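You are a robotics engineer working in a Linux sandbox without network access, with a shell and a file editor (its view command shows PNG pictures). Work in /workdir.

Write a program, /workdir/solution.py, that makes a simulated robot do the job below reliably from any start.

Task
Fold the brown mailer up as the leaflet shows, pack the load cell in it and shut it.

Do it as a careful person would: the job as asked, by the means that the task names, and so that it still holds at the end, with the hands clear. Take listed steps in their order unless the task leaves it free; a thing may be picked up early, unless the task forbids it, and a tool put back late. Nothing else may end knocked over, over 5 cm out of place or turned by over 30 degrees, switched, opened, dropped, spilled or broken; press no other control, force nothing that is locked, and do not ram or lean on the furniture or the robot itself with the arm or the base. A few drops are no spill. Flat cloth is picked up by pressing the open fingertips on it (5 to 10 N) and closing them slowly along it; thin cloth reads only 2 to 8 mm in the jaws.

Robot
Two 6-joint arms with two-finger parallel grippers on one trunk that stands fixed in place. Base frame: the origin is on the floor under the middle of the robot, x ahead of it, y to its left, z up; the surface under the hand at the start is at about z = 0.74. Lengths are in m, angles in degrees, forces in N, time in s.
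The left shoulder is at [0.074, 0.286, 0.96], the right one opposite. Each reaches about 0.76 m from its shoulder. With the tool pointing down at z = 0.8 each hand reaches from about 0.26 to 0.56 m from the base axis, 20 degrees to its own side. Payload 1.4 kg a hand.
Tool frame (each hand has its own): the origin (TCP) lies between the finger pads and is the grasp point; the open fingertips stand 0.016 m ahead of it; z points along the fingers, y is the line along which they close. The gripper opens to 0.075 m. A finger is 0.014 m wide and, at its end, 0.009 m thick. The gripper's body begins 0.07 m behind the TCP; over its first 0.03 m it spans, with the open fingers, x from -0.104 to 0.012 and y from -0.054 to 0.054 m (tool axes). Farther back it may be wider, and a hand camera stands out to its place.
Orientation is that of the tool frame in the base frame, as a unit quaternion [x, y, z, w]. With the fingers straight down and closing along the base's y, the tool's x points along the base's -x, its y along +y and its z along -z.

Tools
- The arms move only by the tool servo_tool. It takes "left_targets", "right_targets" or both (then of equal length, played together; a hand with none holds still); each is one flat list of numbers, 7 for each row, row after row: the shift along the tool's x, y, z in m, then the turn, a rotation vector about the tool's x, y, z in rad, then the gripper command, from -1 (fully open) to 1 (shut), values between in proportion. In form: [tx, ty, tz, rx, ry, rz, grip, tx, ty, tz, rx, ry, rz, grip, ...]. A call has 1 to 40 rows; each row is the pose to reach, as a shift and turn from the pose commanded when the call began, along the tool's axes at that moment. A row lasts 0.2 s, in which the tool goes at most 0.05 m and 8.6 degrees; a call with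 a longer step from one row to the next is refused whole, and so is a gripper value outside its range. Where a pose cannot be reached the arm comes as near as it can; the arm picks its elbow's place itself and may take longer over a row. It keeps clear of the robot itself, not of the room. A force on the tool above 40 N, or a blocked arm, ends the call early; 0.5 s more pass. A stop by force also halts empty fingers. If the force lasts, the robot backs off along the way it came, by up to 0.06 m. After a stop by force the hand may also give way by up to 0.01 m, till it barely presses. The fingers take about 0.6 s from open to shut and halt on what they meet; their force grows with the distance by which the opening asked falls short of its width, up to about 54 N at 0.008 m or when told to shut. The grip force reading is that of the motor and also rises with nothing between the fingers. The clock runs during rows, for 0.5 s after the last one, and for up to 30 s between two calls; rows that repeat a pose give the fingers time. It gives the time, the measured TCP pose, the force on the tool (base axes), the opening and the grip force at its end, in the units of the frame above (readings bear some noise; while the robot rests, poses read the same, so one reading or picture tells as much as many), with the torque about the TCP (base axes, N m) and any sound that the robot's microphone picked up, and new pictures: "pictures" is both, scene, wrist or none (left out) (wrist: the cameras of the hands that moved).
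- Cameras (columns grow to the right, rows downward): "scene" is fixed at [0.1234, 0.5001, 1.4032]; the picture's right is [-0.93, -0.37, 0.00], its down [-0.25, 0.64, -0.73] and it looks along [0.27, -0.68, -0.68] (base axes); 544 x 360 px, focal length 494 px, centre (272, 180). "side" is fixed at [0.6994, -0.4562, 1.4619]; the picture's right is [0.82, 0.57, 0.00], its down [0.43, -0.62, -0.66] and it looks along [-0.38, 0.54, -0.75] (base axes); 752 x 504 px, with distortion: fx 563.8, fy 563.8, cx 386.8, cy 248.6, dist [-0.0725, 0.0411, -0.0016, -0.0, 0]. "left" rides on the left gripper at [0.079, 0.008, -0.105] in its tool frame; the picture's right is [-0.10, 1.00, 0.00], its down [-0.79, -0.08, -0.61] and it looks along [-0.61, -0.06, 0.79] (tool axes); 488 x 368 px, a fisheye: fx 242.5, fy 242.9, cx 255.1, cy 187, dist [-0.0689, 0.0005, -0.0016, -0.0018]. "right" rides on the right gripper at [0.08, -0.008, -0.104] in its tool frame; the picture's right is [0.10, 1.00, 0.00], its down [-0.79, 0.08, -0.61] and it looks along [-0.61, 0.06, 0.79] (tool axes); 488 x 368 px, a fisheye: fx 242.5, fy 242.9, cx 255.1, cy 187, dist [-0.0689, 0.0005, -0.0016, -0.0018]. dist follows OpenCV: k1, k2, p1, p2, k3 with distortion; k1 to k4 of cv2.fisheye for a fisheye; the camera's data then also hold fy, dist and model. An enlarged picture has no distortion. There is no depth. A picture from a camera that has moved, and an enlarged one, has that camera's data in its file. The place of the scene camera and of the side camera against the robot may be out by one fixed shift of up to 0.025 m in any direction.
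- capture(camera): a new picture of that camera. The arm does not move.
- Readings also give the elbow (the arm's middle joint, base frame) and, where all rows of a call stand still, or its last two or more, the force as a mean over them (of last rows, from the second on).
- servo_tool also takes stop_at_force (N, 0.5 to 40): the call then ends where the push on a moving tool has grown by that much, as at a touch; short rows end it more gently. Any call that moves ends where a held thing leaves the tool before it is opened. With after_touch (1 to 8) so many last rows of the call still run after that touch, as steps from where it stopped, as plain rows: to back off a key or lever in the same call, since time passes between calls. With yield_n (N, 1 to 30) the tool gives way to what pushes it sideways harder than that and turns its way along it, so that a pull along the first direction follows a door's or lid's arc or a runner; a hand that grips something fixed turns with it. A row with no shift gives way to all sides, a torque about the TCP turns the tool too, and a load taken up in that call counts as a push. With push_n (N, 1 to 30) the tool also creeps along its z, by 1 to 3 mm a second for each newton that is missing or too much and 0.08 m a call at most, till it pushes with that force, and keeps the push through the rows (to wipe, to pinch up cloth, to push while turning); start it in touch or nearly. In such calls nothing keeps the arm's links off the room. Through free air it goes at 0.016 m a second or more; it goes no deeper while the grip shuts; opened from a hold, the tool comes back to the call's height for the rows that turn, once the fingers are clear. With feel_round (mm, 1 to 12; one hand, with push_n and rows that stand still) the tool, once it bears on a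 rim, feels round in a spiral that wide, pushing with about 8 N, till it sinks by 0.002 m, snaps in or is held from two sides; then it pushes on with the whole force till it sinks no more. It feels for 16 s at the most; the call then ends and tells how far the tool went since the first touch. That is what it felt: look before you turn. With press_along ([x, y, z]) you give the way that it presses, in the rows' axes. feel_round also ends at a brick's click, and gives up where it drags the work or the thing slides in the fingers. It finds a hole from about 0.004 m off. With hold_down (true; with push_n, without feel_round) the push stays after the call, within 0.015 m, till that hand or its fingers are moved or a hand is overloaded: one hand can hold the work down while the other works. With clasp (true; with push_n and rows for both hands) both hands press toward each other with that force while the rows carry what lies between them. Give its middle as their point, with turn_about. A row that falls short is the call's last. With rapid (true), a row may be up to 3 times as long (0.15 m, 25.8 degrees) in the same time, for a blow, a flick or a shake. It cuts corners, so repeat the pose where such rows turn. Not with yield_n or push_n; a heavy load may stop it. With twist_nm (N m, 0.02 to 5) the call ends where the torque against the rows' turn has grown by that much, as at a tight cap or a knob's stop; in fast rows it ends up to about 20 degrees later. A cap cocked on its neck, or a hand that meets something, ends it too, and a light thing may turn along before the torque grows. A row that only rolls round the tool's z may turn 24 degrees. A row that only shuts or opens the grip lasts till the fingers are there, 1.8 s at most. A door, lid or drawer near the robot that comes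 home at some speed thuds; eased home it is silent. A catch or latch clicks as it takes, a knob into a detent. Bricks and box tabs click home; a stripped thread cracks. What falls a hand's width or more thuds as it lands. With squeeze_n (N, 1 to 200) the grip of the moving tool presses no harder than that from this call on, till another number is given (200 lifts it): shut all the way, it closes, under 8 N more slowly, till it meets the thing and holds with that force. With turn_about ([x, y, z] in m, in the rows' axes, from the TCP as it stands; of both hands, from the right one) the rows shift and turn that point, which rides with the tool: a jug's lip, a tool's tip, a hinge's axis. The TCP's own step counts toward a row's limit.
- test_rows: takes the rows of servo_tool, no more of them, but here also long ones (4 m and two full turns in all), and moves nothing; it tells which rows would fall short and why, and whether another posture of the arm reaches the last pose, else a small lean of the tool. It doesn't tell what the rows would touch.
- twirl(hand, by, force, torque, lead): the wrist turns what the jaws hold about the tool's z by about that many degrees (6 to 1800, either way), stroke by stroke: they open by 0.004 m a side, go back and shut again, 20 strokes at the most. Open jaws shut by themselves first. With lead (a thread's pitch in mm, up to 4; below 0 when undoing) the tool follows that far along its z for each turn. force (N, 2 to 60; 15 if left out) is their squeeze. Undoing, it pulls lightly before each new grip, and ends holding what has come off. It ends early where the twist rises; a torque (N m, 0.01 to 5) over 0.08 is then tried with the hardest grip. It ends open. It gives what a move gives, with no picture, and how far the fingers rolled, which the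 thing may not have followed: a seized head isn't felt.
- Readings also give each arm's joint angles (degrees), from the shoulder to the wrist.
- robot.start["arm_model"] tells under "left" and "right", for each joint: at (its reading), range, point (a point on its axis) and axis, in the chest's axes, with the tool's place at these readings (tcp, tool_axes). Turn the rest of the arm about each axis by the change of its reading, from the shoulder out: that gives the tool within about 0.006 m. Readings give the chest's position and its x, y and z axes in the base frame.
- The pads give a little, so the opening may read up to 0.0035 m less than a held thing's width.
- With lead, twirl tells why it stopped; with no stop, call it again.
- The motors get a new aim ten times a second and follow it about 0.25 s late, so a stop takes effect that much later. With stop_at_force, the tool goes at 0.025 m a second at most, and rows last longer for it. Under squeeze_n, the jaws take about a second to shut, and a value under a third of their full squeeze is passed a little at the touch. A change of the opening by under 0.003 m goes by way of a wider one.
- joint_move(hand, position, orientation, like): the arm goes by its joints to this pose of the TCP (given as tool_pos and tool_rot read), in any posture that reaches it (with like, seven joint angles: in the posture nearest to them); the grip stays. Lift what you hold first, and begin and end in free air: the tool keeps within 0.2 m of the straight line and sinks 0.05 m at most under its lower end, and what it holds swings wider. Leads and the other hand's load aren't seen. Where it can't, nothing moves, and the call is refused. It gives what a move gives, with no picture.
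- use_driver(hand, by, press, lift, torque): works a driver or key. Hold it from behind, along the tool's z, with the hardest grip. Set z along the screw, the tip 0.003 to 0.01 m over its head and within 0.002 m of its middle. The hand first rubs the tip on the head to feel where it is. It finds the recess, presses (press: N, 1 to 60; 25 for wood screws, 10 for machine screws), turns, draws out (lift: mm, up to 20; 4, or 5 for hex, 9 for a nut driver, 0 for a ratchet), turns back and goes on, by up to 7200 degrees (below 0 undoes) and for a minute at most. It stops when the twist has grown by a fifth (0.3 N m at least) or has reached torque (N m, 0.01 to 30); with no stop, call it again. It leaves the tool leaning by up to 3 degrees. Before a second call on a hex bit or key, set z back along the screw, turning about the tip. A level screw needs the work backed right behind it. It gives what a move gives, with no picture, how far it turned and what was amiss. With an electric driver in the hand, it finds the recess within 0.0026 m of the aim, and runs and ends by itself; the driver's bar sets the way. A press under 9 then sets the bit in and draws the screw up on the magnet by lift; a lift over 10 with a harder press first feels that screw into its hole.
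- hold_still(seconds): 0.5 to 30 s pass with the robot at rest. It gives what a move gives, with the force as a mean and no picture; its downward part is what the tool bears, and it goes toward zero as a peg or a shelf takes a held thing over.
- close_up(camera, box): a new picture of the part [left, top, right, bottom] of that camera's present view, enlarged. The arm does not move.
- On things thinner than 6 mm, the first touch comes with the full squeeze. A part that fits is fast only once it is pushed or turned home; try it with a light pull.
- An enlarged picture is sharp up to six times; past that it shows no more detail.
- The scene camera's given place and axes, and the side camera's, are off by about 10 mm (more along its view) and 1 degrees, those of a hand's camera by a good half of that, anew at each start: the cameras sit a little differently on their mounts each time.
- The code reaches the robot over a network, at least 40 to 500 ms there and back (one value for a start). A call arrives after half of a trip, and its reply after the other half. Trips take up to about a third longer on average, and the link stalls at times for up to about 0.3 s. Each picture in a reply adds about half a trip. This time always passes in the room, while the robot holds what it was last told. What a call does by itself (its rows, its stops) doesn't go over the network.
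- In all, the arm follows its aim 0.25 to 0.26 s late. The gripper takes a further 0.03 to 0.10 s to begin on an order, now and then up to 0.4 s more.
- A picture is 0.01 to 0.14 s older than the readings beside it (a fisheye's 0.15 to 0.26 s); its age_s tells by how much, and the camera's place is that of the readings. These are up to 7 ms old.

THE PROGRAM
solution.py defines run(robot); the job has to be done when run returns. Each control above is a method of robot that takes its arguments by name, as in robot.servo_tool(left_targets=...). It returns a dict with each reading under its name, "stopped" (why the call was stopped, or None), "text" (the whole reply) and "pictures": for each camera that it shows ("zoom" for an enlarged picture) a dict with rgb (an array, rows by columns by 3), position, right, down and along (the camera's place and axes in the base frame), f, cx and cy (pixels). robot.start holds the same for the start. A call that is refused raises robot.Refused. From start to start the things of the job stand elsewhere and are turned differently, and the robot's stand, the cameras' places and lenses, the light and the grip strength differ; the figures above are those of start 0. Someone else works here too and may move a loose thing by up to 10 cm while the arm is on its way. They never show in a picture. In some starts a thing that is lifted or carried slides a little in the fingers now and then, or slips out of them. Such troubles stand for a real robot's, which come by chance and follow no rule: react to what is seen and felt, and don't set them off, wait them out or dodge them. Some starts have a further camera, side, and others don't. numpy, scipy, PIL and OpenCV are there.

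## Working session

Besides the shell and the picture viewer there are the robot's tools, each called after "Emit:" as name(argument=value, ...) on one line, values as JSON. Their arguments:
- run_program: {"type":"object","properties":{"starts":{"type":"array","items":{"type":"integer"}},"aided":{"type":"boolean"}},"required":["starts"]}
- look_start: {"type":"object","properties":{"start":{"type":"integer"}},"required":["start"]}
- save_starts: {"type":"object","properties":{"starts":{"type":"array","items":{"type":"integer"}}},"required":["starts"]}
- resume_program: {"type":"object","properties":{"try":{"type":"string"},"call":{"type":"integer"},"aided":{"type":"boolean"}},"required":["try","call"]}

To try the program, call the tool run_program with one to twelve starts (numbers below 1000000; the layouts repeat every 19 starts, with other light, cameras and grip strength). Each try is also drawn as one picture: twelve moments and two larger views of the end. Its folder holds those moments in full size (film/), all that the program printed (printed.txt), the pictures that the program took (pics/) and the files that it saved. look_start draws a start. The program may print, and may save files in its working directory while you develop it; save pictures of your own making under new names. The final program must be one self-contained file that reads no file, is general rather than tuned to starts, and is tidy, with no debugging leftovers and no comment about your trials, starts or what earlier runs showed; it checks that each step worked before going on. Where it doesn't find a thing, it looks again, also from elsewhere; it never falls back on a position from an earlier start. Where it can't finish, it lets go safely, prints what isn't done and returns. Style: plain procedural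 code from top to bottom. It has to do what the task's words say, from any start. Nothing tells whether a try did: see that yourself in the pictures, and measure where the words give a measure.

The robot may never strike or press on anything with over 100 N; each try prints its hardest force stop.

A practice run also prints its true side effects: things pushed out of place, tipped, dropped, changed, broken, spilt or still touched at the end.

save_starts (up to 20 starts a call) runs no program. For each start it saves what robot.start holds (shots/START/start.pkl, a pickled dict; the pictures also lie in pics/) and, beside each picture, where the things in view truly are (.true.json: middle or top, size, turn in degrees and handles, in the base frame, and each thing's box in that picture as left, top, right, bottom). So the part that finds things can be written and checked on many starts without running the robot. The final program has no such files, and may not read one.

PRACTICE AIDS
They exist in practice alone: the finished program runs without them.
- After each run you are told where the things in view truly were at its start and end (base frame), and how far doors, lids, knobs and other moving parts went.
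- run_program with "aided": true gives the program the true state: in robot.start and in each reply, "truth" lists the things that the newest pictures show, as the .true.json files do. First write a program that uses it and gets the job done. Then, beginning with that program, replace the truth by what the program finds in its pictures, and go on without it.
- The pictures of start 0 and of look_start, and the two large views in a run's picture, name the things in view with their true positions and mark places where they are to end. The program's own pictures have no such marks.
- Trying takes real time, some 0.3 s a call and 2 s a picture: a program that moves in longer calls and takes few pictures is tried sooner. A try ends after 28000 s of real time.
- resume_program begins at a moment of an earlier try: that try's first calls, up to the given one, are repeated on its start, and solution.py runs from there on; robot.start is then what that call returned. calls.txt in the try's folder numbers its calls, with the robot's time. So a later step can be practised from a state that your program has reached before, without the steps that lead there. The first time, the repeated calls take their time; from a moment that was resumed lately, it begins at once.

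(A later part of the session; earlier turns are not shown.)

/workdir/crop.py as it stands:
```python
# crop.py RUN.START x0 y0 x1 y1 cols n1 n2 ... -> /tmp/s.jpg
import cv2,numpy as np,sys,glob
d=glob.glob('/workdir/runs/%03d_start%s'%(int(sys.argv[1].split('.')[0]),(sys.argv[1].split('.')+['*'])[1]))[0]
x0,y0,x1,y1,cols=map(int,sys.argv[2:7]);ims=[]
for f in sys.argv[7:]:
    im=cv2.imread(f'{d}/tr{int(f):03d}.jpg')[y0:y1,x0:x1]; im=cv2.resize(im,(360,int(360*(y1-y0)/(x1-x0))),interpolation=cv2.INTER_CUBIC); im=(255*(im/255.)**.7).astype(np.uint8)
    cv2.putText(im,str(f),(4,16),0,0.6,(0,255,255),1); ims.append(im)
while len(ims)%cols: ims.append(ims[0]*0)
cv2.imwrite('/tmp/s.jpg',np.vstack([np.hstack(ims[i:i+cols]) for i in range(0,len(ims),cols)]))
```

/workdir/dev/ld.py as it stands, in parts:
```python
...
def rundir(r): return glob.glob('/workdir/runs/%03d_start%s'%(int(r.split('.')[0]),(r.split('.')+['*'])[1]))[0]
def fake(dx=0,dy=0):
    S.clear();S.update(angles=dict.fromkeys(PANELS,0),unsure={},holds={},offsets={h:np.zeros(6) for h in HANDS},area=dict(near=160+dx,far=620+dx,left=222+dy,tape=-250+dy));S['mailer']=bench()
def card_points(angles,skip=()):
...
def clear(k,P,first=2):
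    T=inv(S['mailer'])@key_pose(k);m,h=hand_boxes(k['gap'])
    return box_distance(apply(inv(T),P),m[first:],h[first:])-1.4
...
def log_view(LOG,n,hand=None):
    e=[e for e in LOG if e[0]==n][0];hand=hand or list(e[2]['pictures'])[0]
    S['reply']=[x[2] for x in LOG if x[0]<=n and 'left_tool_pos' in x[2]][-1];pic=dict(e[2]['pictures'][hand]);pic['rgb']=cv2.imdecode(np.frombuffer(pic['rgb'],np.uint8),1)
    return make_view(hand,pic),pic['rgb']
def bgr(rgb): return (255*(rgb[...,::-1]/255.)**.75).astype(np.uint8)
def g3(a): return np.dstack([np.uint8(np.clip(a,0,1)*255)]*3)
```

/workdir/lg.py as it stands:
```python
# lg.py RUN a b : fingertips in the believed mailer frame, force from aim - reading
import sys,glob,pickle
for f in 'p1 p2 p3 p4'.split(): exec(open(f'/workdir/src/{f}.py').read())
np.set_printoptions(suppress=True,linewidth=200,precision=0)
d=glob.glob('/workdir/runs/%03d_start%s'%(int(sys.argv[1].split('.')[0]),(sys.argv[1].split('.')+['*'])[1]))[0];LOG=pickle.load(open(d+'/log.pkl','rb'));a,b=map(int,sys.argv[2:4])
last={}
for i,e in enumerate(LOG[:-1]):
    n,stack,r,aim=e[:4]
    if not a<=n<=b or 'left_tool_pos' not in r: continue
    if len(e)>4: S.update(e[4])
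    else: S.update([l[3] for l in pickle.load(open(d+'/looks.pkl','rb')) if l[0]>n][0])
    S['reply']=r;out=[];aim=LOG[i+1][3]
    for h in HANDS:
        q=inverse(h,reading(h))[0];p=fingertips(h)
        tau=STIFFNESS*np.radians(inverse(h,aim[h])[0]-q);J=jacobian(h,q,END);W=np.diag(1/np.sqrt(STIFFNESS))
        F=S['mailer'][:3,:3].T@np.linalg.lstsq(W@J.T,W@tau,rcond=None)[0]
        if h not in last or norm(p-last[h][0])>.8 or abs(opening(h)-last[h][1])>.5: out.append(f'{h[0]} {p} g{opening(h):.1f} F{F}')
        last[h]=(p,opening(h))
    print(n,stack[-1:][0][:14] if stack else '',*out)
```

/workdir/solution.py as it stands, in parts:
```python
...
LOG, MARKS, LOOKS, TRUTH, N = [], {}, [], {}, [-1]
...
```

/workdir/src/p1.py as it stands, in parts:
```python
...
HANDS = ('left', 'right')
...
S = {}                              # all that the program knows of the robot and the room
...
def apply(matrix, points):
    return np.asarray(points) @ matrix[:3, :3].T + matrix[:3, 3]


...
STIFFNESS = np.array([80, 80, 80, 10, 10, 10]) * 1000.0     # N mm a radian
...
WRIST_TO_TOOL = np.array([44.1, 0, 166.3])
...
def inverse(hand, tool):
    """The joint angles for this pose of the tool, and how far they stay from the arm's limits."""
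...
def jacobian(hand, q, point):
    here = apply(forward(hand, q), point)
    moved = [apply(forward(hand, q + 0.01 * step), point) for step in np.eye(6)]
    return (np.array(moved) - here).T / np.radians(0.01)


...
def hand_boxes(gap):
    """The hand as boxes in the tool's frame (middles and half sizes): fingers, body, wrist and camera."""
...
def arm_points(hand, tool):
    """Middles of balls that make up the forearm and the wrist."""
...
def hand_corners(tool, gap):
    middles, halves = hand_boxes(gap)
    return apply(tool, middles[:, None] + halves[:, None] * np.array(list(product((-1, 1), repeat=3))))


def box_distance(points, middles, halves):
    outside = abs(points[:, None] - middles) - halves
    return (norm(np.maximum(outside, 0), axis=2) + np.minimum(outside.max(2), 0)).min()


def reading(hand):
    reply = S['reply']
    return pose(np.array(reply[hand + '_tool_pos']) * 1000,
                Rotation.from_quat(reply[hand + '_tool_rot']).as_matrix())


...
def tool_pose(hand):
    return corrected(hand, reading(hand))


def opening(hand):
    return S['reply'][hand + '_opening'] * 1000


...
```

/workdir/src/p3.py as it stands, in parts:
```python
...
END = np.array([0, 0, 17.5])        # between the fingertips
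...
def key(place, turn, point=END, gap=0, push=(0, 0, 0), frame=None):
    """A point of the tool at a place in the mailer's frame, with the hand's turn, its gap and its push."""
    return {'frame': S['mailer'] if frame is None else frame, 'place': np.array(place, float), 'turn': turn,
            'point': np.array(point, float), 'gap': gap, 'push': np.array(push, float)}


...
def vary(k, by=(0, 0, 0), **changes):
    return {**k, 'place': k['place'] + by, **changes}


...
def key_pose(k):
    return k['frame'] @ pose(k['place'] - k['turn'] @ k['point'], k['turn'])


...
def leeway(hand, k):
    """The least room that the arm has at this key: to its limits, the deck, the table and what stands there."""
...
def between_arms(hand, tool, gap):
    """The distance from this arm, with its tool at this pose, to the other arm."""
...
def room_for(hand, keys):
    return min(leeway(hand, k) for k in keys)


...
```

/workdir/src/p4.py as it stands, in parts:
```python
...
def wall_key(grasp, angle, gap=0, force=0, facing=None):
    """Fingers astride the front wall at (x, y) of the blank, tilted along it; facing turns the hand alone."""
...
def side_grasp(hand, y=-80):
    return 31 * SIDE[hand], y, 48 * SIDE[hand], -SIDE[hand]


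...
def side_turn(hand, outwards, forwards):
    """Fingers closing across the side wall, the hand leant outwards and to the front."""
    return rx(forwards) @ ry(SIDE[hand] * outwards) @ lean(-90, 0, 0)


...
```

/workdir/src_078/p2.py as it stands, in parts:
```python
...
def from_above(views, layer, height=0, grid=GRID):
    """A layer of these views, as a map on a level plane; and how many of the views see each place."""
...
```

```bash
cd /workdir && cat dev/ld.py | head -40; cat > dev/t9.py <<'E'
exec(open('/workdir/dev/ld.py').read())
import pickle
for run,a,b in (('079_start7',332,336),('079_start3',312,315),('079_start5',350,357),('079_start0',330,336)):
    L=pickle.load(open(f'/workdir/runs/{run}/log.pkl','rb'))
    for e in L:
        if a<=e[0]<=b and 'left_tool_pos' in e[2]:
            S.update(e[4]);S['reply']=e[2];S['offsets']={h:np.zeros(6) for h in HANDS}
            T={h:reading(h) for h in HANDS}
            C={h:hand_corners(T[h],opening(h)) for h in HANDS}
            best=min((box_distance(apply(inv(T['left']),C['right'][i]),hand_boxes(opening('left'))[0][j:j+1],hand_boxes(opening('left'))[1][j:j+1]),i,j) for i in range(17) for j in range(17))
            cam={h:apply(T[h],[88,0,-115]) for h in HANDS}
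            print(run,e[0],e[1][-1],'%.0f'%between_arms('right',T['right'],opening('right')),best,'camdist %.0f'%norm(cam['left']-cam['right']),'arm',norm(arm_points('left',T['left'])[:,None]-arm_points('right',T['right']),axis=2).min())
E
python3 dev/t9.py
```

```text
import sys,glob,pickle,copy
for f in 'p1 p2 p3 p4'.split(): exec(compile(open(f'/workdir/src/{f}.py').read(),f,'exec'))
np.set_printoptions(suppress=True,linewidth=200,precision=0)
def rundir(r): return glob.glob('/workdir/runs/%03d_start%s'%(int(r.split('.')[0]),(r.split('.')+['*'])[1]))[0]
def fake(dx=0,dy=0):
    S.clear();S.update(angles=dict.fromkeys(PANELS,0),unsure={},holds={},offsets={h:np.zeros(6) for h in HANDS},area=dict(near=160+dx,far=620+dx,left=222+dy,tape=-250+dy));S['mailer']=bench()
def card_points(angles,skip=()):
    P=[];F=panel_frames(angles)
    for i,(n,(_,_,_,o)) in enumerate(PANELS.items()):
        if n in skip: continue
        g=np.mgrid[-200:200:6,-100:230:6].reshape(2,-1).T
        ins=STENCILS[i][(g[:,1]+150)*2,(g[:,0]+200)*2]>0
        pts=np.r_[np.c_[g[ins],np.zeros(ins.sum())],FINE_RIM[0][FINE_RIM[2]==i]]
        P.append(apply(F[n],pts))
    return np.vstack(P)
def clear(k,P,first=2):
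    T=inv(S['mailer'])@key_pose(k);m,h=hand_boxes(k['gap'])
    return box_distance(apply(inv(T),P),m[first:],h[first:])-1.4
def load_view(run,n):
    d=rundir(run);LOG=pickle.load(open(d+'/log.pkl','rb'));LK=pickle.load(open(d+'/looks.pkl','rb'))
    l=[x for x in LK if x[0]<=n][-1];S.clear();S.update({'maybe':(),**copy.deepcopy(l[3])})
    r=[e for e in LOG if e[0]==n][0][2];S['reply']=[e[2] for e in LOG if e[0]<=n and 'left_tool_pos' in e[2]][-1];pic=dict(r['pictures'][l[1]]);pic['rgb']=cv2.imdecode(np.frombuffer(pic['rgb'],np.uint8),1)
    return make_view(l[1],pic),pic['rgb'],l
def draw(view, rgb, frame, angles):
    im = (255 * (rgb[..., ::-1] / 255.) ** .75).astype(np.uint8).copy()
    F = placed_panels(inv(camera_pose(view)) @ frame, angles); P = place_points(F, FINE_RIM[0], FINE_RIM[2])
    for u in project(view['lens'], P[first_hit(F, P, [0]) > .97]) * 16: cv2.circle(im, tuple(np.int32(u).tolist()), 10, (0, 0, 255), -1, cv2.LINE_AA, 4)
    return im
def log_view(LOG,n,hand=None):
    e=[e for e in LOG if e[0]==n][0];hand=hand or list(e[2]['pictures'])[0]
    S['reply']=[x[2] for x in LOG if x[0]<=n and 'left_tool_pos' in x[2]][-1];pic=dict(e[2]['pictures'][hand]);pic['rgb']=cv2.imdecode(np.frombuffer(pic['rgb'],np.uint8),1)
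    return make_view(hand,pic),pic['rgb']
def bgr(rgb): return (255*(rgb[...,::-1]/255.)**.75).astype(np.uint8)
def g3(a): return np.dstack([np.uint8(np.clip(a,0,1)*255)]*3)
079_start7 332 seat_tab 15 (np.float64(46.52701165392658), 12, 12) camdist 281 arm 164.36200787321894
079_start7 333 seat_tab 14 (np.float64(46.440113114989224), 12, 12) camdist 282 arm 165.18090601501265
079_start7 334 seat_tab 7 (np.float64(42.486131548750066), 14, 11) camdist 278 arm 156.89351992356694
079_start7 335 seat_tab 7 (np.float64(42.4608806277054), 14, 11) camdist 278 arm 156.92190386632785
079_start7 336 seat_tab 7 (np.float64(42.46088062770538), 14, 11) camdist 278 arm 156.93344052112627
079_start3 312 seat_tab 13 (np.float64(25.984495786304834), 12, 12) camdist 276 arm 159.85468034095427
079_start3 313 seat_tab 13 (np.float64(25.301250784233538), 12, 12) camdist 276 arm 159.70374120288866
079_start3 314 seat_tab 11 (np.float64(15.879491378626966), 12, 12) camdist 266 arm 139.33734858181157
079_start3 315 seat_tab 14 (np.float64(26.281008093182315), 12, 12) camdist 277 arm 160.41235167130722
079_start5 350 seat_tab 22 (np.float64(35.655485827134356), 12, 4) camdist 272 arm 176.3133109179061
079_start5 351 seat_tab 17 (np.float64(32.269070997831676), 12, 12) camdist 269 arm 171.47064103676394
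079_start5 352 seat_tab 16 (np.float64(30.13366585790839), 12, 12) camdist 269 arm 168.86263833773035
079_start5 353 seat_tab 14 (np.float64(29.09041771285303), 12, 12) camdist 269 arm 167.42526713680994
079_start5 354 seat_tab 13 (np.float64(27.63882695988874), 12, 12) camdist 268 arm 164.8973005357115
079_start5 355 seat_tab 21 (np.float64(35.20988134489436), 12, 12) camdist 271 arm 174.1271164889288
079_start5 356 leave_side 22 (np.float64(35.308242128814456), 12, 4) camdist 271 arm 175.88803350711532
079_start5 357 leave_side 19 (np.float64(26.634216259292494), 12, 8) camdist 280 arm 172.8625832399027
079_start0 330 tuck_side 27 (np.float64(37.31295850943888), 12, 12) camdist 277 arm 154.2886660536086
079_start0 331 seat_tab 28 (np.float64(38.358940478191734), 12, 12) camdist 278 arm 154.01783726628074
079_start0 332 seat_tab 27 (np.float64(38.08153756890183), 12, 12) camdist 278 arm 153.64834761007072
079_start0 333 seat_tab 11 (np.float64(33.400469838806394), 14, 11) camdist 269 arm 135.2524730614318
079_start0 334 seat_tab 2 (np.float64(28.397416266818688), 14, 11) camdist 265 arm 126.65660342761598
079_start0 335 seat_tab 29 (np.float64(39.422647524527825), 12, 12) camdist 279 arm 157.18187230856324
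079_start0 336 leave_side 28 (np.float64(37.969239825225124), 12, 12) camdist 277 arm 155.7937112991072
```

```bash
cd /workdir && cat > dev/t10.py <<'E'
exec(open('/workdir/dev/ld.py').read())
def place(h,k):
    T=key_pose(k);S.setdefault('reply',{}).update({h+'_tool_pos':T[:3,3]/1000,h+'_tool_rot':Rotation.from_matrix(T[:3,:3]).as_quat(),h+'_opening':k['gap']/1000})
fake();k=wall_key(side_grasp('left',-83),90);T=inv(S['mailer'])@key_pose(k);print('left cam',apply(T,[88,0,-115]),'plate',apply(T,[-104,0,-70]),'wrist',apply(T,-WRIST_TO_TOOL))
k=key((69.7,0,15),side_turn('right',-16,38),END,9);T=inv(S['mailer'])@key_pose(k);print('right cam',apply(T,[88,0,-115]),'plate',apply(T,[-104,0,-70]),'wrist',apply(T,-WRIST_TO_TOOL))
A=dict(front=90,back=86,outerR=90,topR=72,innerR=105,frontearR=89,backearR=89,frontearL=89,backearL=89,outerL=90,topL=79,innerL=100)
P=card_points(A,('front',))
for tilt,x,y,fw in ((48,31,-83,38),(55,31,-83,38),(60,31,-83,38),(48,31,-83,28),(48,31,-83,46),(55,31,-83,30),(55,36,-85,38)):
  out=[]
  for dx,dy in ((0,0),(0,150),(0,200),(100,100)):
    fake(dx,dy);S['angles'].update(A)
    kl=wall_key((-x,y,-tilt,1),90,force=3);place('left',kl)
    ks=[key((69.7,0,15),side_turn('right',rock,fw),END,9) for rock in (0,-8,-16)]
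    out+=[np.array([between_arms('right',key_pose(k),9) for k in ks]+[leeway('left',kl),room_for('right',ks)])]
  print(tilt,x,y,fw,*out,'card',round(clear(vary(kl,gap=30),P,0)),round(clear(ks[2],card_points(A,('outerR','topR','innerR','frontearR','backearR')))))
E
python3 dev/t10.py
```

```text
left cam [-188.  -44.   64.] plate [-26. -44. 176.] wrist [-138.  -44.  196.]
right cam [  33. -148.   61.] plate [ 46.  30. 145.] wrist [ 19. -74. 181.]
48 31 -83 38 [ 28.   2. -27.  46.  39.] [ 19.  -8. -37.  46.  39.] [  16.  -11.  -29.   46. -110.] [ 23.  -4. -34.  46.  39.] card 6 1
55 31 -83 38 [ 37.  12. -15.  27.  39.] [ 27.   2. -26.  27.  39.] [  24.   -1.  -19.   27. -110.] [ 31.   6. -22.  27.  39.] card 2 1
60 31 -83 38 [44. 18. -8. 14. 39.] [ 34.   8. -19.  14.  39.] [  31.    5.  -13.    9. -110.] [ 38.  12. -15.  14.  39.] card -2 1
48 31 -83 28 [ 31.   5. -23.  46.  47.] [ 22.  -4. -32.  46.  -9.] [  19.   -1.  -13.   46. -217.] [ 25.  -1. -29.  46.  47.] card 6 -11
48 31 -83 46 [ 24.  -2. -32.  46.  19.] [ 14. -14. -44.  46.  19.] [ 11. -17. -43.  46. -36.] [ 18. -10. -40.  46.  19.] card 6 -4
55 31 -83 30 [ 40.  15. -12.  27.  44.] [ 31.   6. -21.  27.   9.] [  28.    6.   -7.   27. -194.] [ 34.  10. -18.  27.  44.] card 2 -8
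55 36 -85 38 [ 39.  13. -14.  29.  39.] [ 29.   3. -25.  29.  39.] [  26.    0.  -18.   24. -110.] [ 33.   7. -21.  29.  39.] card 0 1
```

```bash
cd /workdir && python3 lg.py 79.5 232 250; python3 lg.py 79.5 288 326;  sed -n 294,301p runs/079_start5/calls.txt | cut -c1-200; python3 crop.py 79.5 100 90 330 320 4 239 241 246 248 292 294 299 321
```

```text
232 tuck_side l [-62.   4.  24.] g49.5 F[ 0.  1. -4.] r [ 30. -46.  38.] g2.2 F[-1.  0. -3.]
233 tuck_side l [-56.  -3.  13.] g37.8 F[-0.  0. -1.]
234 tuck_side l [-70.  -2.  14.] g13.4 F[-0.  0.  0.] r [ 30. -44.  40.] g2.2 F[-1. -0. -4.]
235 set_aim l [-70.  -1.  14.] g13.4 F[0. 0. 0.]
236 set_aim r [ 30. -45.  38.] g2.2 F[-0. -0. -3.]
237 tuck_side
238 let_go r [ 30. -43.  41.] g2.2 F[-1. -0. -1.]
240 let_go r [ 29. -45.  39.] g22.5 F[-0. -0. -0.]
242 let_go r [ 82. -48. 169.] g22.5 F[ 1. -0.  1.]
244 grip_lid r [124.  81. 135.] g44.4 F[ 0. -0. -0.]
245 grip_lid r [116.  80.  95.] g44.4 F[-1.  0. -1.]
247 grip_lid l [-83.  -2.  14.] g14.1 F[ 2. -0.  0.] r [58. 99. 91.] g44.2 F[-4. -1. -2.]
249 pinch_shut l [-84.  -3.  14.] g14.0 F[ 3.  0. -0.] r [ 59. 101.  91.] g0.0 F[-4. -2. -2.]
288 grip_lid l [-68.  -2.  13.] g13.3 F[-0. -1.  2.] r [125.  71. 138.] g44.3 F[-0.  0. -0.]
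289 grip_lid r [117.  71.  97.] g44.3 F[-1.  0. -0.]
291 grip_lid r [46. 70. 87.] g44.3 F[-1.  0. -0.]
293 pinch_shut l [-74.   1.  15.] g13.3 F[ 1. -0.  1.] r [46. 66. 89.] g2.4 F[-2.  2. -1.]
295 seat_with_lid_ l [-73.   1.  15.] g12.9 F[ 1. -1.  1.] r [44. 59. 96.] g2.4 F[ 0. -1. -3.]
296 set_aim l [-72.   1.  16.] g12.9 F[ 0. -0.  0.]
297 set_aim r [44. 56. 96.] g2.4 F[ 0. -1. -3.]
298 seat_with_lid_ l [-69.   0.  15.] g13.3 F[-0. -1.  1.] r [ 40.  48. 100.] g2.3 F[ 2. -2. -4.]
300 seat_tab l [-67.  -0.  15.] g11.5 F[-1. -0.  1.] r [ 41.  49. 100.] g2.2 F[ 1. -2. -5.]
302 seat_tab l [-67.  -1.  14.] g11.4 F[-1.  0. -5.]
304 seat_tab l [-64.  -4.  14.] g15.0 F[-1.  2. -7.] r [45. 49. 99.] g2.2 F[ 0. -1. -5.]
306 seat_tab l [-63.  -5.  13.] g16.9 F[-2.  3. -8.] r [46. 49. 98.] g2.2 F[-0. -1. -5.]
308 seat_tab l [-63.  -6.  13.] g19.0 F[-2.  4. -9.]
310 seat_tab l [-64.  -6.  13.] g22.0 F[-2.  3. -8.] r [47. 49. 97.] g2.4 F[-1. -1. -5.]
312 seat_tab l [-63. -10.   6.] g10.2 F[-2. -3.  1.] r [46. 45. 97.] g2.5 F[-1. -0. -5.]
314 seat_tab l [-62. -13.   7.] g14.6 F[-2.  1. -6.] r [47. 46. 96.] g2.5 F[-1. -0. -5.]
316 seat_tab l [-63. -13.   7.] g16.9 F[-2.  2. -9.] r [48. 46. 94.] g2.3 F[-1. -0. -5.]
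318 seat_tab l [-64. -14.   8.] g20.0 F[ -2.   4. -10.] r [50. 47. 92.] g2.3 F[-1. -0. -4.]
320 seat_tab l [-65. -11.   7.] g9.3 F[-2. -2.  3.] r [48. 43. 91.] g2.0 F[-1. -0. -4.]
322 leave_lid l [-71. -11.   7.] g9.3 F[-0. -1.  2.] r [46. 47. 88.] g2.0 F[-1.  1. -0.]
324 leave_lid r [46. 51. 90.] g43.8 F[-1.  0. -0.]
326 leave_lid r [123.  49. 134.] g43.8 F[ 1. -0.  1.]
294 628.8 s capture
295 630.8 s servo_tool
296 631.6 s joint_move
297 632.6 s joint_move
298 634.4 s servo_tool
299 634.6 s capture
300 636.4 s servo_tool
301 636.6 s capture
```

View /tmp/s.jpg

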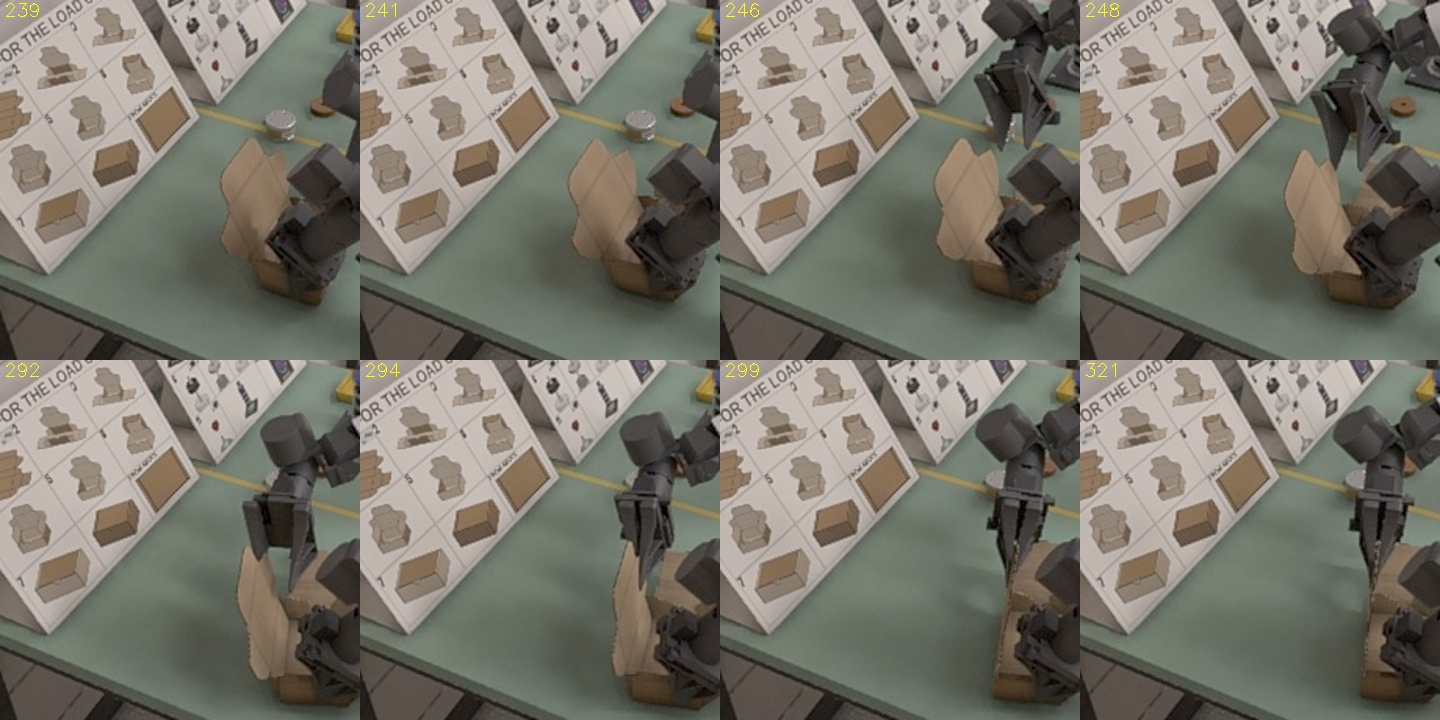

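```bash
cd /workdir && cat > dev/fw.py <<'E'
import sys,glob,pickle
exec(open('/workdir/dev/ld.py').read())
for spec in sys.argv[1:]:
    r,a,b=spec.split(':');LOG=pickle.load(open(rundir(r)+'/log.pkl','rb'));print('##',r)
    for i,e in enumerate(LOG[:-1]):
        if not int(a)<=e[0]<=int(b) or 'left_tool_pos' not in e[2] or e[1][-1] in('snapshot','park','set_aim','stand_back'): continue
        S.update(e[4]);S['reply']=e[2];aim=LOG[i+1][3]
        h=min(HANDS,key=lambda h:reading(h)[2,3])
        q=inverse(h,reading(h))[0];tau=STIFFNESS*np.radians(inverse(h,aim[h])[0]-q);J=jacobian(h,q,END);W=np.diag(1/np.sqrt(STIFFNESS))
        F=S['mailer'][:3,:3].T@np.linalg.lstsq(W@J.T,W@tau,rcond=None)[0]
        T=inv(S['mailer'])@tool_pose(h);g=opening(h);tips=apply(T,[[0,-g/2-4,17.5],[0,g/2+4,17.5]]);tips=tips[tips[:,1].argsort()]
        print(e[0],e[1][-1][:6],h[0],*tips,'g%.1f'%g,'Fest',F,'read',S['mailer'][:3,:3].T@np.array(e[2][h+'_wrist_force']),'q',q,'STOP' if e[2]['stopped'] else '')
E
python3 dev/fw.py 79.0:66:100 79.1:59:133 79.7:59:125
```

```text
## 79.0
70 wedge_ r [ -21. -100.   60.] [-21. -30.  64.] g62.2 Fest [-0. -0. -1.] read [ 3. -0.  0.] q [ 54.  40.  87.  50.  91. -24.] 
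71 wedge_ r [-25. -99.  10.] [-25. -29.  14.] g62.2 Fest [ 0. -0. -1.] read [0. 2. 0.] q [ 54.  46.  89.  42.  91. -24.] 
72 wedge_ r [ -22. -104.   -3.] [-22. -34.  -1.] g61.8 Fest [ -0.  -2. -21.] read [ 0.  2. 21.] q [ 54.  48.  90.  40.  90. -24.] 
73 wedge_ r [ -21. -101.   -3.] [-21. -41.  -1.] g52.0 Fest [ -0.  -1. -21.] read [-1.  1. 20.] q [ 54.  48.  91.  40.  90. -24.] 
74 wedge_ r [-21. -82.  29.] [-21. -45.   1.] g38.1 Fest [ -1.  -1. -16.] read [ 2. -4. 16.] q [ 40.  73.  47.  83.  59. -44.] 
75 wedge_ r [-20. -98.  45.] [-19. -53.   8.] g50.6 Fest [-0.  1.  1.] read [ 2. -2. -1.] q [ 41.  72.  48.  85.  57. -44.] 
76 wedge_ r [-22. -94.  79.] [-22. -36.  71.] g50.6 Fest [-0. -0.  1.] read [-5.  4. -1.] q [ 50.  45.  76.  62.  81. -29.] 
79 lever_ r [ -22. -101.   78.] [-22. -18.  78.] g74.8 Fest [ 0. -0.  0.] read [ 3. -1.  0.] q [ 52.  41.  82.  55.  88. -26.] 
80 lever_ r [ -21. -101.   51.] [-21. -18.  51.] g74.8 Fest [-0. -0. -1.] read [-0.  0.  1.] q [ 52.  43.  85.  51.  88. -26.] 
81 lever_ r [ -23. -101.   11.] [-23. -18.  11.] g74.8 Fest [ 0. -0. -1.] read [-0.  0.  1.] q [ 52.  48.  87.  44.  88. -26.] 
82 lever_ r [ -22. -104.    0.] [-22. -21.  -1.] g74.8 Fest [ -0.  -3. -15.] read [ 5. -2. 16.] q [ 52.  49.  87.  43.  87. -26.] 
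83 lever_ r [-23. -78.  43.] [-22. -26.   6.] g55.3 Fest [ -1. -13. -25.] read [-0. -0.  1.] q [ 40.  74.  41.  87.  61. -43.] STOP
94 lever_ r [ -21. -101.   78.] [-21. -18.  78.] g75.0 Fest [-0.  0. -0.] read [ 6. -3. -1.] q [ 51.  43.  79.  57.  88. -25.] 
95 lever_ r [ -23. -101.   50.] [-23. -18.  50.] g75.0 Fest [ 0.  0. -1.] read [ 0. -1.  2.] q [ 51.  46.  81.  52.  88. -25.] 
96 lever_ r [ -24. -101.   11.] [-24. -18.  11.] g75.0 Fest [ 0.  0. -0.] read [0. 0. 0.] q [ 51.  50.  83.  46.  88. -25.] 
97 lever_ r [ -21. -105.    1.] [-21. -22.  -1.] g75.0 Fest [ -0.  -2. -15.] read [ 2.  0. 14.] q [ 51.  51.  84.  45.  87. -25.] 
98 lever_ r [-23. -77.  40.] [-22. -27.   6.] g51.9 Fest [ -1. -11. -24.] read [-2. -0.  0.] q [ 40.  75.  38.  87.  62. -40.] STOP
## 79.1
59 wedge_ l [ -21. -102.   61.] [-21. -32.  65.] g61.9 Fest [-0. -0. -1.] read [-1.  4. -0.] q [  45.   57.   57.   68.   91. -109.] 
60 wedge_ l [ -21. -102.   10.] [-22. -32.  14.] g61.9 Fest [ 0. -0. -1.] read [-1.  1.  0.] q [  45.   60.   62.   60.   91. -109.] 
61 wedge_ l [ -24. -102.   -3.] [-25. -32.   0.] g61.3 Fest [  0.  -2. -22.] read [-1.  7. 21.] q [  45.   62.   63.   58.   90. -108.] 
62 wedge_ l [-24. -99.  -3.] [-25. -39.  -0.] g52.0 Fest [  0.  -2. -21.] read [-1. -0. 20.] q [  45.   61.   63.   57.   90. -109.] 
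63 wedge_ l [-19. -88.  40.] [-19. -52.   8.] g40.4 Fest [ -0.   1. -16.] read [ 0. -4. -2.] q [  39.   37.  123.  -19.   76. -110.] STOP
66 wedge_ l [-20. -89.  40.] [-19. -54.  10.] g38.6 Fest [ -0.   1. -16.] read [ 1. -1.  0.] q [  39.   37.  123.  -20.   76. -110.] STOP
81 wedge_ l [ -21. -102.   61.] [-22. -32.  64.] g61.8 Fest [ 0. -0. -0.] read [-2.  4. -0.] q [  45.   58.   55.   69.   91. -109.] 
82 wedge_ l [ -21. -104.   10.] [-22. -34.  14.] g61.8 Fest [ 0.  0. -1.] read [ 1. -1.  0.] q [  45.   62.   59.   61.   91. -109.] 
83 wedge_ l [ -25. -102.   -3.] [-25. -33.   0.] g61.3 Fest [  0.  -2. -22.] read [-1.  2. 21.] q [  45.   62.   61.   58.   90. -109.] 
84 wedge_ l [-24. -97.  -3.] [-25. -39.  -0.] g50.6 Fest [  0.  -2. -21.] read [-1.  4. 20.] q [  45.   63.   60.   59.   90. -109.] 
85 wedge_ l [-22. -85.  39.] [-21. -49.   9.] g39.0 Fest [  67. -189. -197.] read [ 2. -4. -2.] q [  39.   37.  122.  -18.   77. -110.] STOP
100 wedge_ l [ -22. -103.   61.] [-23. -33.  65.] g62.1 Fest [ 0. -0. -1.] read [  3. -11.   0.] q [  45.   62.   47.   73.   90. -109.] 
101 wedge_ l [ -23. -102.   10.] [-23. -32.  14.] g62.1 Fest [ 0. -0. -1.] read [ 1. -2. -2.] q [  45.   65.   52.   65.   90. -109.] 
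102 wedge_ l [ -26. -102.   -3.] [-27. -32.   1.] g61.3 Fest [  1.  -2. -22.] read [-2.  5. 21.] q [  45.   66.   54.   62.   89. -109.] 
103 wedge_ l [-26. -98.  -3.] [-26. -39.  -0.] g50.6 Fest [  1.  -2. -21.] read [ 1. -0. 21.] q [  45.   66.   54.   62.   89. -109.] 
104 wedge_ l [-23. -82.  37.] [-23. -48.   9.] g35.8 Fest [  65. -183. -191.] read [ 0. -1. -0.] q [  40.   38.  119.  -16.   78. -109.] STOP
119 wedge_ l [ -21. -102.   61.] [-21. -32.  64.] g61.9 Fest [-0. -0. -0.] read [-1.  4. -0.] q [  44.   64.   44.   75.   91. -108.] 
120 wedge_ l [ -21. -103.   11.] [-22. -33.  14.] g61.9 Fest [ 0. -0. -1.] read [  2. -12.  -2.] q [  44.   67.   49.   66.   91. -108.] 
121 wedge_ l [ -24. -102.   -3.] [-25. -32.   0.] g61.6 Fest [  0.  -2. -22.] read [-1.  3. 21.] q [  44.   68.   51.   64.   90. -108.] 
122 wedge_ l [-24. -98.  -3.] [-25. -39.  -0.] g50.4 Fest [  0.  -2. -21.] read [-1.  5. 21.] q [  44.   68.   50.   64.   90. -108.] 
123 wedge_ l [-25. -73.  27.] [-26. -36.  -1.] g38.4 Fest [  1.  -3. -20.] read [-1.  2. 21.] q [  39.   39.  118.  -13.   77. -108.] 
124 wedge_ l [-22. -89.  46.] [-22. -45.   9.] g49.8 Fest [-0.  0.  1.] read [-1.  2. -3.] q [  39.   39.  117.  -14.   77. -109.] 
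125 wedge_ l [-20. -90.  83.] [-20. -33.  75.] g49.8 Fest [-0. -0. -1.] read [-2.  5. -3.] q [  43.   47.   73.   52.   88. -110.] 
128 lever_ l [-21. -95.  79.] [-22. -12.  79.] g75.0 Fest [ 0. -0. -0.] read [-1.  4.  0.] q [  43.   56.   55.   68.   90. -109.] 
129 lever_ l [-21. -95.  52.] [-22. -12.  52.] g75.0 Fest [ 0. -0. -1.] read [1. 0. 1.] q [  43.   57.   59.   63.   90. -109.] 
130 lever_ l [-22. -95.  14.] [-22. -12.  14.] g75.0 Fest [ 0. -0. -1.] read [ 1. -1.  2.] q [  43.   60.   62.   57.   90. -109.] 
131 lever_ l [-24. -94.   1.] [-25. -11.   1.] g75.0 Fest [  1.  -3. -16.] read [ 0. -1. 15.] q [  44.   62.   62.   55.   89. -109.] 
132 lever_ l [-20. -81.  10.] [-20. -12.   5.] g60.6 Fest [  1.  -6. -20.] read [ 0. -2. -1.] q [  43.   55.   75.   45.   90. -109.] STOP
## 79.7
60 slide_ l [ 7. 37. 76.] [ 0. 41. 76.] g0.1 Fest [-0.  0. -1.] read [-1. -2. -0.] q [ 36.  30. 100.  40.  90.   1.] 
61 slide_ l [ 8. 38. 15.] [ 1. 43. 15.] g0.1 Fest [ 0.  0. -2.] read [-0. -0.  3.] q [ 36.  37. 104.  28.  90.   2.] 
62 slide_ l [ 7. 37.  3.] [ 0. 41.  3.] g0.1 Fest [-0.  0. -5.] read [ 1. -0.  5.] q [ 36.  39. 105.  27.  90.   2.] 
63 slide_ l [18. 68.  3.] [11. 73.  3.] g0.1 Fest [ 1.  2. -5.] read [-2. -3.  4.] q [35. 44. 95. 31. 90.  1.] 
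64 slide_ l [16. 67. 69.] [ 9. 71. 69.] g0.1 Fest [ 0. -0.  2.] read [-2. -4. -2.] q [35. 38. 89. 44. 90.  1.] 
70 wedge_ l [ -21. -101.   61.] [-22. -31.  65.] g61.9 Fest [-0.  0. -2.] read [-3. -1.  3.] q [ 48.  19. 120.  38.  93. -43.] 
71 wedge_ l [ -21. -101.    8.] [-22. -31.  12.] g61.9 Fest [-0.  0. -1.] read [-1.  1.  1.] q [ 48.  27. 124.  26.  93. -43.] 
72 wedge_ l [ -21. -105.   -1.] [-21. -36.   1.] g61.2 Fest [ -0.  -2. -22.] read [ 1.  4. 22.] q [ 48.  29. 124.  25.  91. -44.] 
73 wedge_ l [ -21. -102.   -1.] [-22. -42.   1.] g52.0 Fest [ -0.  -1. -22.] read [-1.  0. 21.] q [ 49.  29. 124.  25.  92. -43.] 
74 wedge_ l [ -23. -106.    3.] [-23. -36.   4.] g62.2 Fest [ -0.  -1. -25.] read [1. 1. 0.] q [ 48.  29. 123.  27.  92. -44.] STOP
85 wedge_ l [ -22. -101.   61.] [-22. -31.  65.] g61.9 Fest [-0.  0. -1.] read [ 0. -0.  1.] q [ 48.  19. 121.  37.  93. -44.] 
86 wedge_ l [ -21. -100.    9.] [-21. -31.  13.] g61.9 Fest [-0.  0. -2.] read [0. 0. 1.] q [ 48.  27. 124.  26.  93. -44.] 
87 wedge_ l [ -21. -105.   -1.] [-21. -35.   1.] g61.8 Fest [ -0.  -2. -22.] read [-1.  3. 20.] q [ 48.  29. 125.  25.  91. -44.] 
88 wedge_ l [ -22. -102.   -1.] [-22. -42.   1.] g52.2 Fest [ -0.  -1. -22.] read [ 0.  0. 21.] q [ 48.  29. 125.  25.  91. -44.] 
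89 wedge_ l [-23. -87.  34.] [-22. -50.   3.] g40.1 Fest [ -0.  -0. -17.] read [-2. -5. 17.] q [ 37.  59.  78.  79.  72. -61.] 
90 wedge_ l [ -25. -103.   53.] [-25. -58.  13.] g51.7 Fest [1. 1. 0.] read [ 3.  8. -3.] q [ 37.  57.  79.  81.  71. -61.] 
91 wedge_ l [-22. -96.  79.] [-22. -37.  71.] g51.7 Fest [ 0. -0.  1.] read [ 3.  8. -1.] q [ 44.  25. 109.  52.  86. -48.] 
94 lever_ l [ -22. -102.   79.] [-23. -19.  79.] g74.9 Fest [ 0.  0. -1.] read [-1. -1.  0.] q [ 46.  20. 115.  45.  90. -45.] 
95 lever_ l [ -21. -101.   50.] [-22. -18.  49.] g74.9 Fest [-0.  0. -1.] read [0. 0. 1.] q [ 46.  24. 118.  39.  90. -45.] 
96 lever_ l [ -20. -100.   12.] [-20. -17.  12.] g74.9 Fest [-0.  0. -2.] read [-1.  0.  1.] q [ 46.  29. 120.  31.  90. -45.] 
97 lever_ l [ -21. -105.    2.] [-22. -22.   1.] g74.9 Fest [ -0.  -2. -16.] read [-2. -1. 15.] q [ 47.  31. 121.  29.  90. -45.] 
98 lever_ l [-21. -70.  41.] [-21. -29.   3.] g47.8 Fest [ -0.   1. -14.] read [-1. -4. 14.] q [ 35.  66.  64.  90.  71. -64.] 
99 lever_ l [-24. -86.  62.] [-24. -24.   8.] g74.4 Fest [0. 1. 1.] read [ 3.  6. -2.] q [ 35.  61.  71.  86.  72. -62.] 
100 lever_ l [ -21. -101.   81.] [-21. -18.  81.] g74.4 Fest [-0. -0.  1.] read [ 0.  2. -1.] q [ 46.  20. 115.  46.  90. -45.] 
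103 lever_ l [ 22. -95.  78.] [ 21. -13.  78.] g74.4 Fest [ 0.  0. -0.] read [-1. -1. -0.] q [ 49.  29. 102.  49.  90. -42.] 
104 lever_ l [ 23. -95.  49.] [ 22. -12.  49.] g74.4 Fest [-0.  0. -1.] read [1. 1. 0.] q [ 49.  32. 104.  43.  90. -42.] 
105 lever_ l [ 24. -94.  11.] [ 23. -12.  12.] g74.4 Fest [-0.  0. -1.] read [-1.  1.  1.] q [ 49.  37. 106.  37.  90. -42.] 
106 lever_ l [ 23. -98.   2.] [ 23. -15.   1.] g74.5 Fest [ -0.  -2. -16.] read [ 0.  2. 15.] q [ 49.  39. 106.  36.  90. -42.] 
107 lever_ l [ 20. -79.  20.] [ 20. -19.   6.] g54.2 Fest [ -0.  -6. -21.] read [1. 1. 0.] q [ 45.  47.  89.  55.  83. -47.] STOP
118 lever_ l [ 22. -94.  79.] [ 21. -12.  79.] g74.6 Fest [ 0.  0. -1.] read [-1. -1.  0.] q [ 49.  29. 101.  49.  90. -43.] 
119 lever_ l [ 23. -93.  50.] [ 23. -10.  50.] g74.6 Fest [-0. -0. -1.] read [-0. -1.  0.] q [ 49.  33. 103.  44.  90. -43.] 
120 lever_ l [ 24. -94.  12.] [ 24. -11.  12.] g74.6 Fest [-0.  0. -1.] read [ 3.  3. -0.] q [ 49.  37. 106.  37.  90. -43.] 
121 lever_ l [ 22. -97.   2.] [ 22. -15.   1.] g74.6 Fest [ -0.  -2. -16.] read [ 2.  0. 15.] q [ 49.  39. 106.  36.  90. -43.] 
122 lever_ l [ 20. -80.  16.] [ 19. -16.   5.] g56.6 Fest [  0.  -5. -20.] read [2. 2. 0.] q [ 46.  45.  93.  50.  85. -47.] STOP
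```

```bash
cd /workdir && python3 dev/fw.py 79.14:59:90; python3 - <<'E'
exec(open('/workdir/dev/ld.py').read())
LOG=pickle.load(open(rundir('79.12')+'/log.pkl','rb'));M=pickle.load(open(rundir('79.12')+'/marks.pkl','rb'))
S.update(M[2][0]);ims=[]
for n in (50,53):
    v,rgb=log_view(LOG,n);print(v['level']);ims+=[bgr(rgb),g3(v['metal'])]
    if n==53:
        r=cv2.GaussianBlur(rgb*S['gains']['right'],(0,0),1.5)+2
        for p in ((200,250),(230,250),(180,280),(100,100),(60,400)): c=r[p];print(p,c,'%.2f %.2f'%(np.log(c[0]/c[1]),np.log(c[2]/c[1])))
cv2.imwrite('/tmp/s.jpg',np.vstack([np.hstack(ims[:2]),np.hstack(ims[2:])]))
E
```

```text
## 79.14
60 slide_ l [-7. 28. 75.] [-2. 34. 74.] g0.0 Fest [-0.  0. -0.] read [-4. -4.  0.] q [ 13.   9. 131.  47.  94.  84.] 
61 slide_ l [-7. 29. 14.] [-1. 35. 13.] g0.0 Fest [-0. -0. -2.] read [1. 1. 2.] q [ 12.  20. 136.  32.  94.  84.] 
62 slide_ l [-8. 31.  4.] [-3. 36.  3.] g0.0 Fest [-0. -0. -4.] read [1. 0. 3.] q [ 12.  22. 136.  29.  94.  84.] 
63 slide_ l [-70. 144.   4.] [-65. 150.   2.] g0.0 Fest [-1.  2. -4.] read [ 1. -3.  3.] q [ -8.  34. 116.  36.  98.  64.] 
64 slide_ l [-70. 142.  72.] [-65. 148.  71.] g0.0 Fest [-0.  0.  2.] read [ 1.  0. -2.] q [ -8.  25. 111.  51.  97.  64.] 
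68 slide_ l [ 2. 28. 74.] [-5. 31. 74.] g0.0 Fest [-0. -0. -0.] read [-1. -4.  1.] q [ -1.  29. 106.  53.  92.  -2.] 
69 slide_ l [ 2. 30. 13.] [-5. 32. 13.] g0.0 Fest [-0. -0. -1.] read [3. 2. 1.] q [ -1.  37. 109.  42.  92.  -2.] 
70 slide_ l [ 3. 31.  3.] [-5. 33.  3.] g0.0 Fest [-0. -0. -5.] read [ 0. -2.  6.] q [ -1.  39. 109.  39.  92.  -2.] 
71 slide_ l [-1. 18.  3.] [-9. 21.  3.] g0.0 Fest [-1. -2. -5.] read [2. 5. 6.] q [ -1.  37. 113.  38.  92.  -2.] 
72 slide_ l [-2. 16. 71.] [-9. 19. 71.] g0.0 Fest [0. 0. 2.] read [ 1.  2. -2.] q [ -1.  28. 109.  52.  92.  -2.] 
76 slide_ l [ 3. 28. 74.] [-5. 31. 74.] g0.0 Fest [-0. -0. -0.] read [-1. -2.  1.] q [ -1.  27. 108.  52.  92.  -2.] 
77 slide_ l [ 3. 30. 13.] [-5. 32. 13.] g0.0 Fest [-0. -0. -1.] read [1. 0. 3.] q [ -1.  36. 112.  40.  92.  -2.] 
78 slide_ l [ 4. 30.  3.] [-4. 33.  3.] g0.0 Fest [-0. -0. -5.] read [ 0. -1.  2.] q [ -1.  37. 112.  38.  92.  -2.] 
79 slide_ l [ 3. 28.  4.] [-5. 30.  4.] g0.0 Fest [-1. -2. -5.] read [2. 3. 4.] q [ -1.  37. 112.  38.  92.  -2.] 
80 slide_ l [ 3. 27. 71.] [-5. 30. 71.] g0.0 Fest [0. 0. 2.] read [-1. -0. -2.] q [ -1.  28. 108.  52.  92.  -2.] 
84 slide_ l [ 3. 28. 74.] [-5. 31. 74.] g0.0 Fest [-0. -0. -0.] read [-0. -1.  1.] q [ -1.  27. 109.  52.  92.  -2.] 
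85 slide_ l [ 3. 29. 14.] [-4. 32. 14.] g0.0 Fest [-0. -0. -1.] read [ 1.  3. -1.] q [ -1.  36. 112.  40.  92.  -2.] 
86 slide_ l [ 3. 30.  3.] [-5. 33.  3.] g0.0 Fest [-0. -0. -5.] read [ 0. -1.  5.] q [ -1.  37. 112.  38.  92.  -2.] 
87 slide_ l [ 3. 30.  3.] [-5. 33.  3.] g0.0 Fest [-0. -0. -5.] read [-0. -0.  5.] q [ -1.  37. 112.  38.  92.  -2.] 
88 slide_ l [ 2. 29. 71.] [-5. 32. 71.] g0.0 Fest [0. 0. 2.] read [ 1.  4. -3.] q [ -1.  28. 108.  52.  92.  -2.] 
113.45355
106.814255
(200, 250) [106.  90.  66.] 0.16 -0.31
(230, 250) [112.  79.  48.] 0.35 -0.50
(180, 280) [117. 108.  89.] 0.08 -0.20
(100, 100) [ 86. 100.  86.] -0.15 -0.15
(60, 400) [21. 20. 18.] 0.07 -0.08
```

View /tmp/s.jpg

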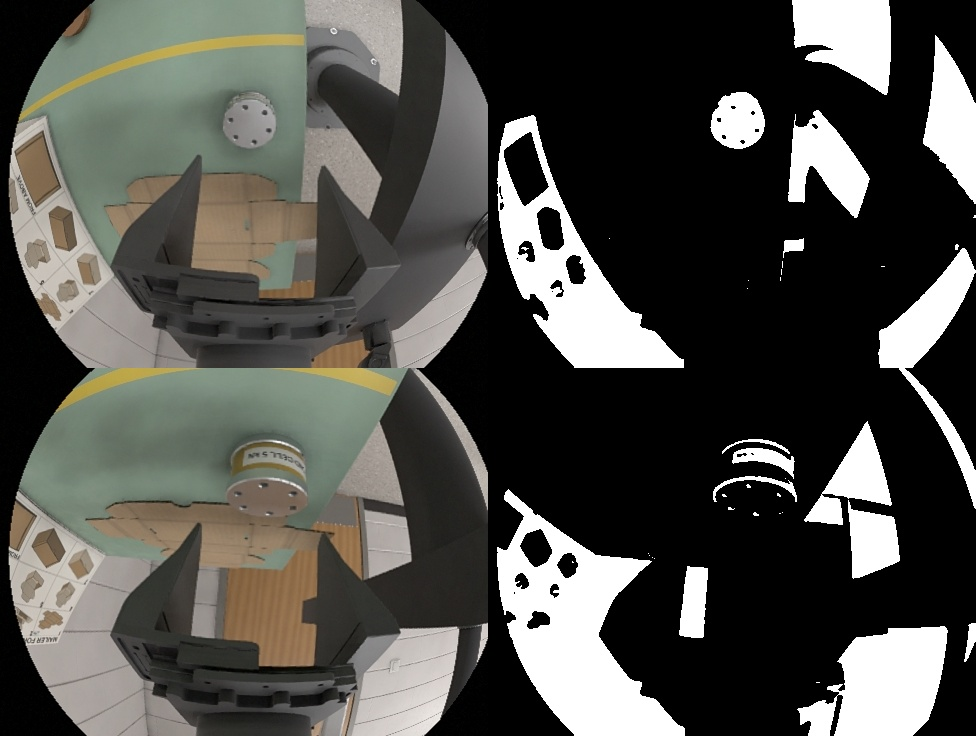

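```bash
cd /workdir && python3 - <<'E'
exec(open('/workdir/dev/ld.py').read())
rows=[]
for r in ('79.14','79.1','79.3'):
    LOG=pickle.load(open(rundir(r)+'/log.pkl','rb'));M=pickle.load(open(rundir(r)+'/marks.pkl','rb'))
    S.clear();S.update(M[2][0]);V=[]
    for e in LOG:
        if 10<e[0]<=39 and e[2]['pictures']:
            v,rgb=log_view(LOG,e[0]);v['rgb']=rgb;V.append(v)
    (mat,seen),(card,_)=(from_above(V,l) for l in('mat','card'))
    for v in V:
        for i,c in enumerate('bgr'): v[c]=np.float32(v['rgb'][...,2-i])
    im=np.uint8(np.dstack([from_above(V,c)[0] for c in 'bgr']))
    a=S['area'];print(a)
    pic=np.hstack([im,np.uint8(np.dstack([mat,np.minimum(seen/3,1),card])*255)])
    pic[int(a['far']-100)//4]=(0,0,255);pic[:,int(a['tape']+500)//4]=(0,0,255);pic[:,int(a['left']+500)//4]=(0,0,255)
    rows.append(cv2.resize(pic[::-1,::-1],None,fx=1.5,fy=1.5))
cv2.imwrite('/tmp/s.jpg',np.vstack(rows))
E
```

```text
{'tape': np.float64(-36.0), 'near': np.float64(148.0), 'left': np.float64(428.0), 'far': np.float64(532.0)}
{'tape': np.float64(-188.0), 'near': np.float64(248.0), 'left': np.float64(280.0), 'far': np.float64(616.0)}
{'tape': np.float64(-160.0), 'near': np.float64(208.0), 'left': np.float64(308.0), 'far': np.float64(620.0)}
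```

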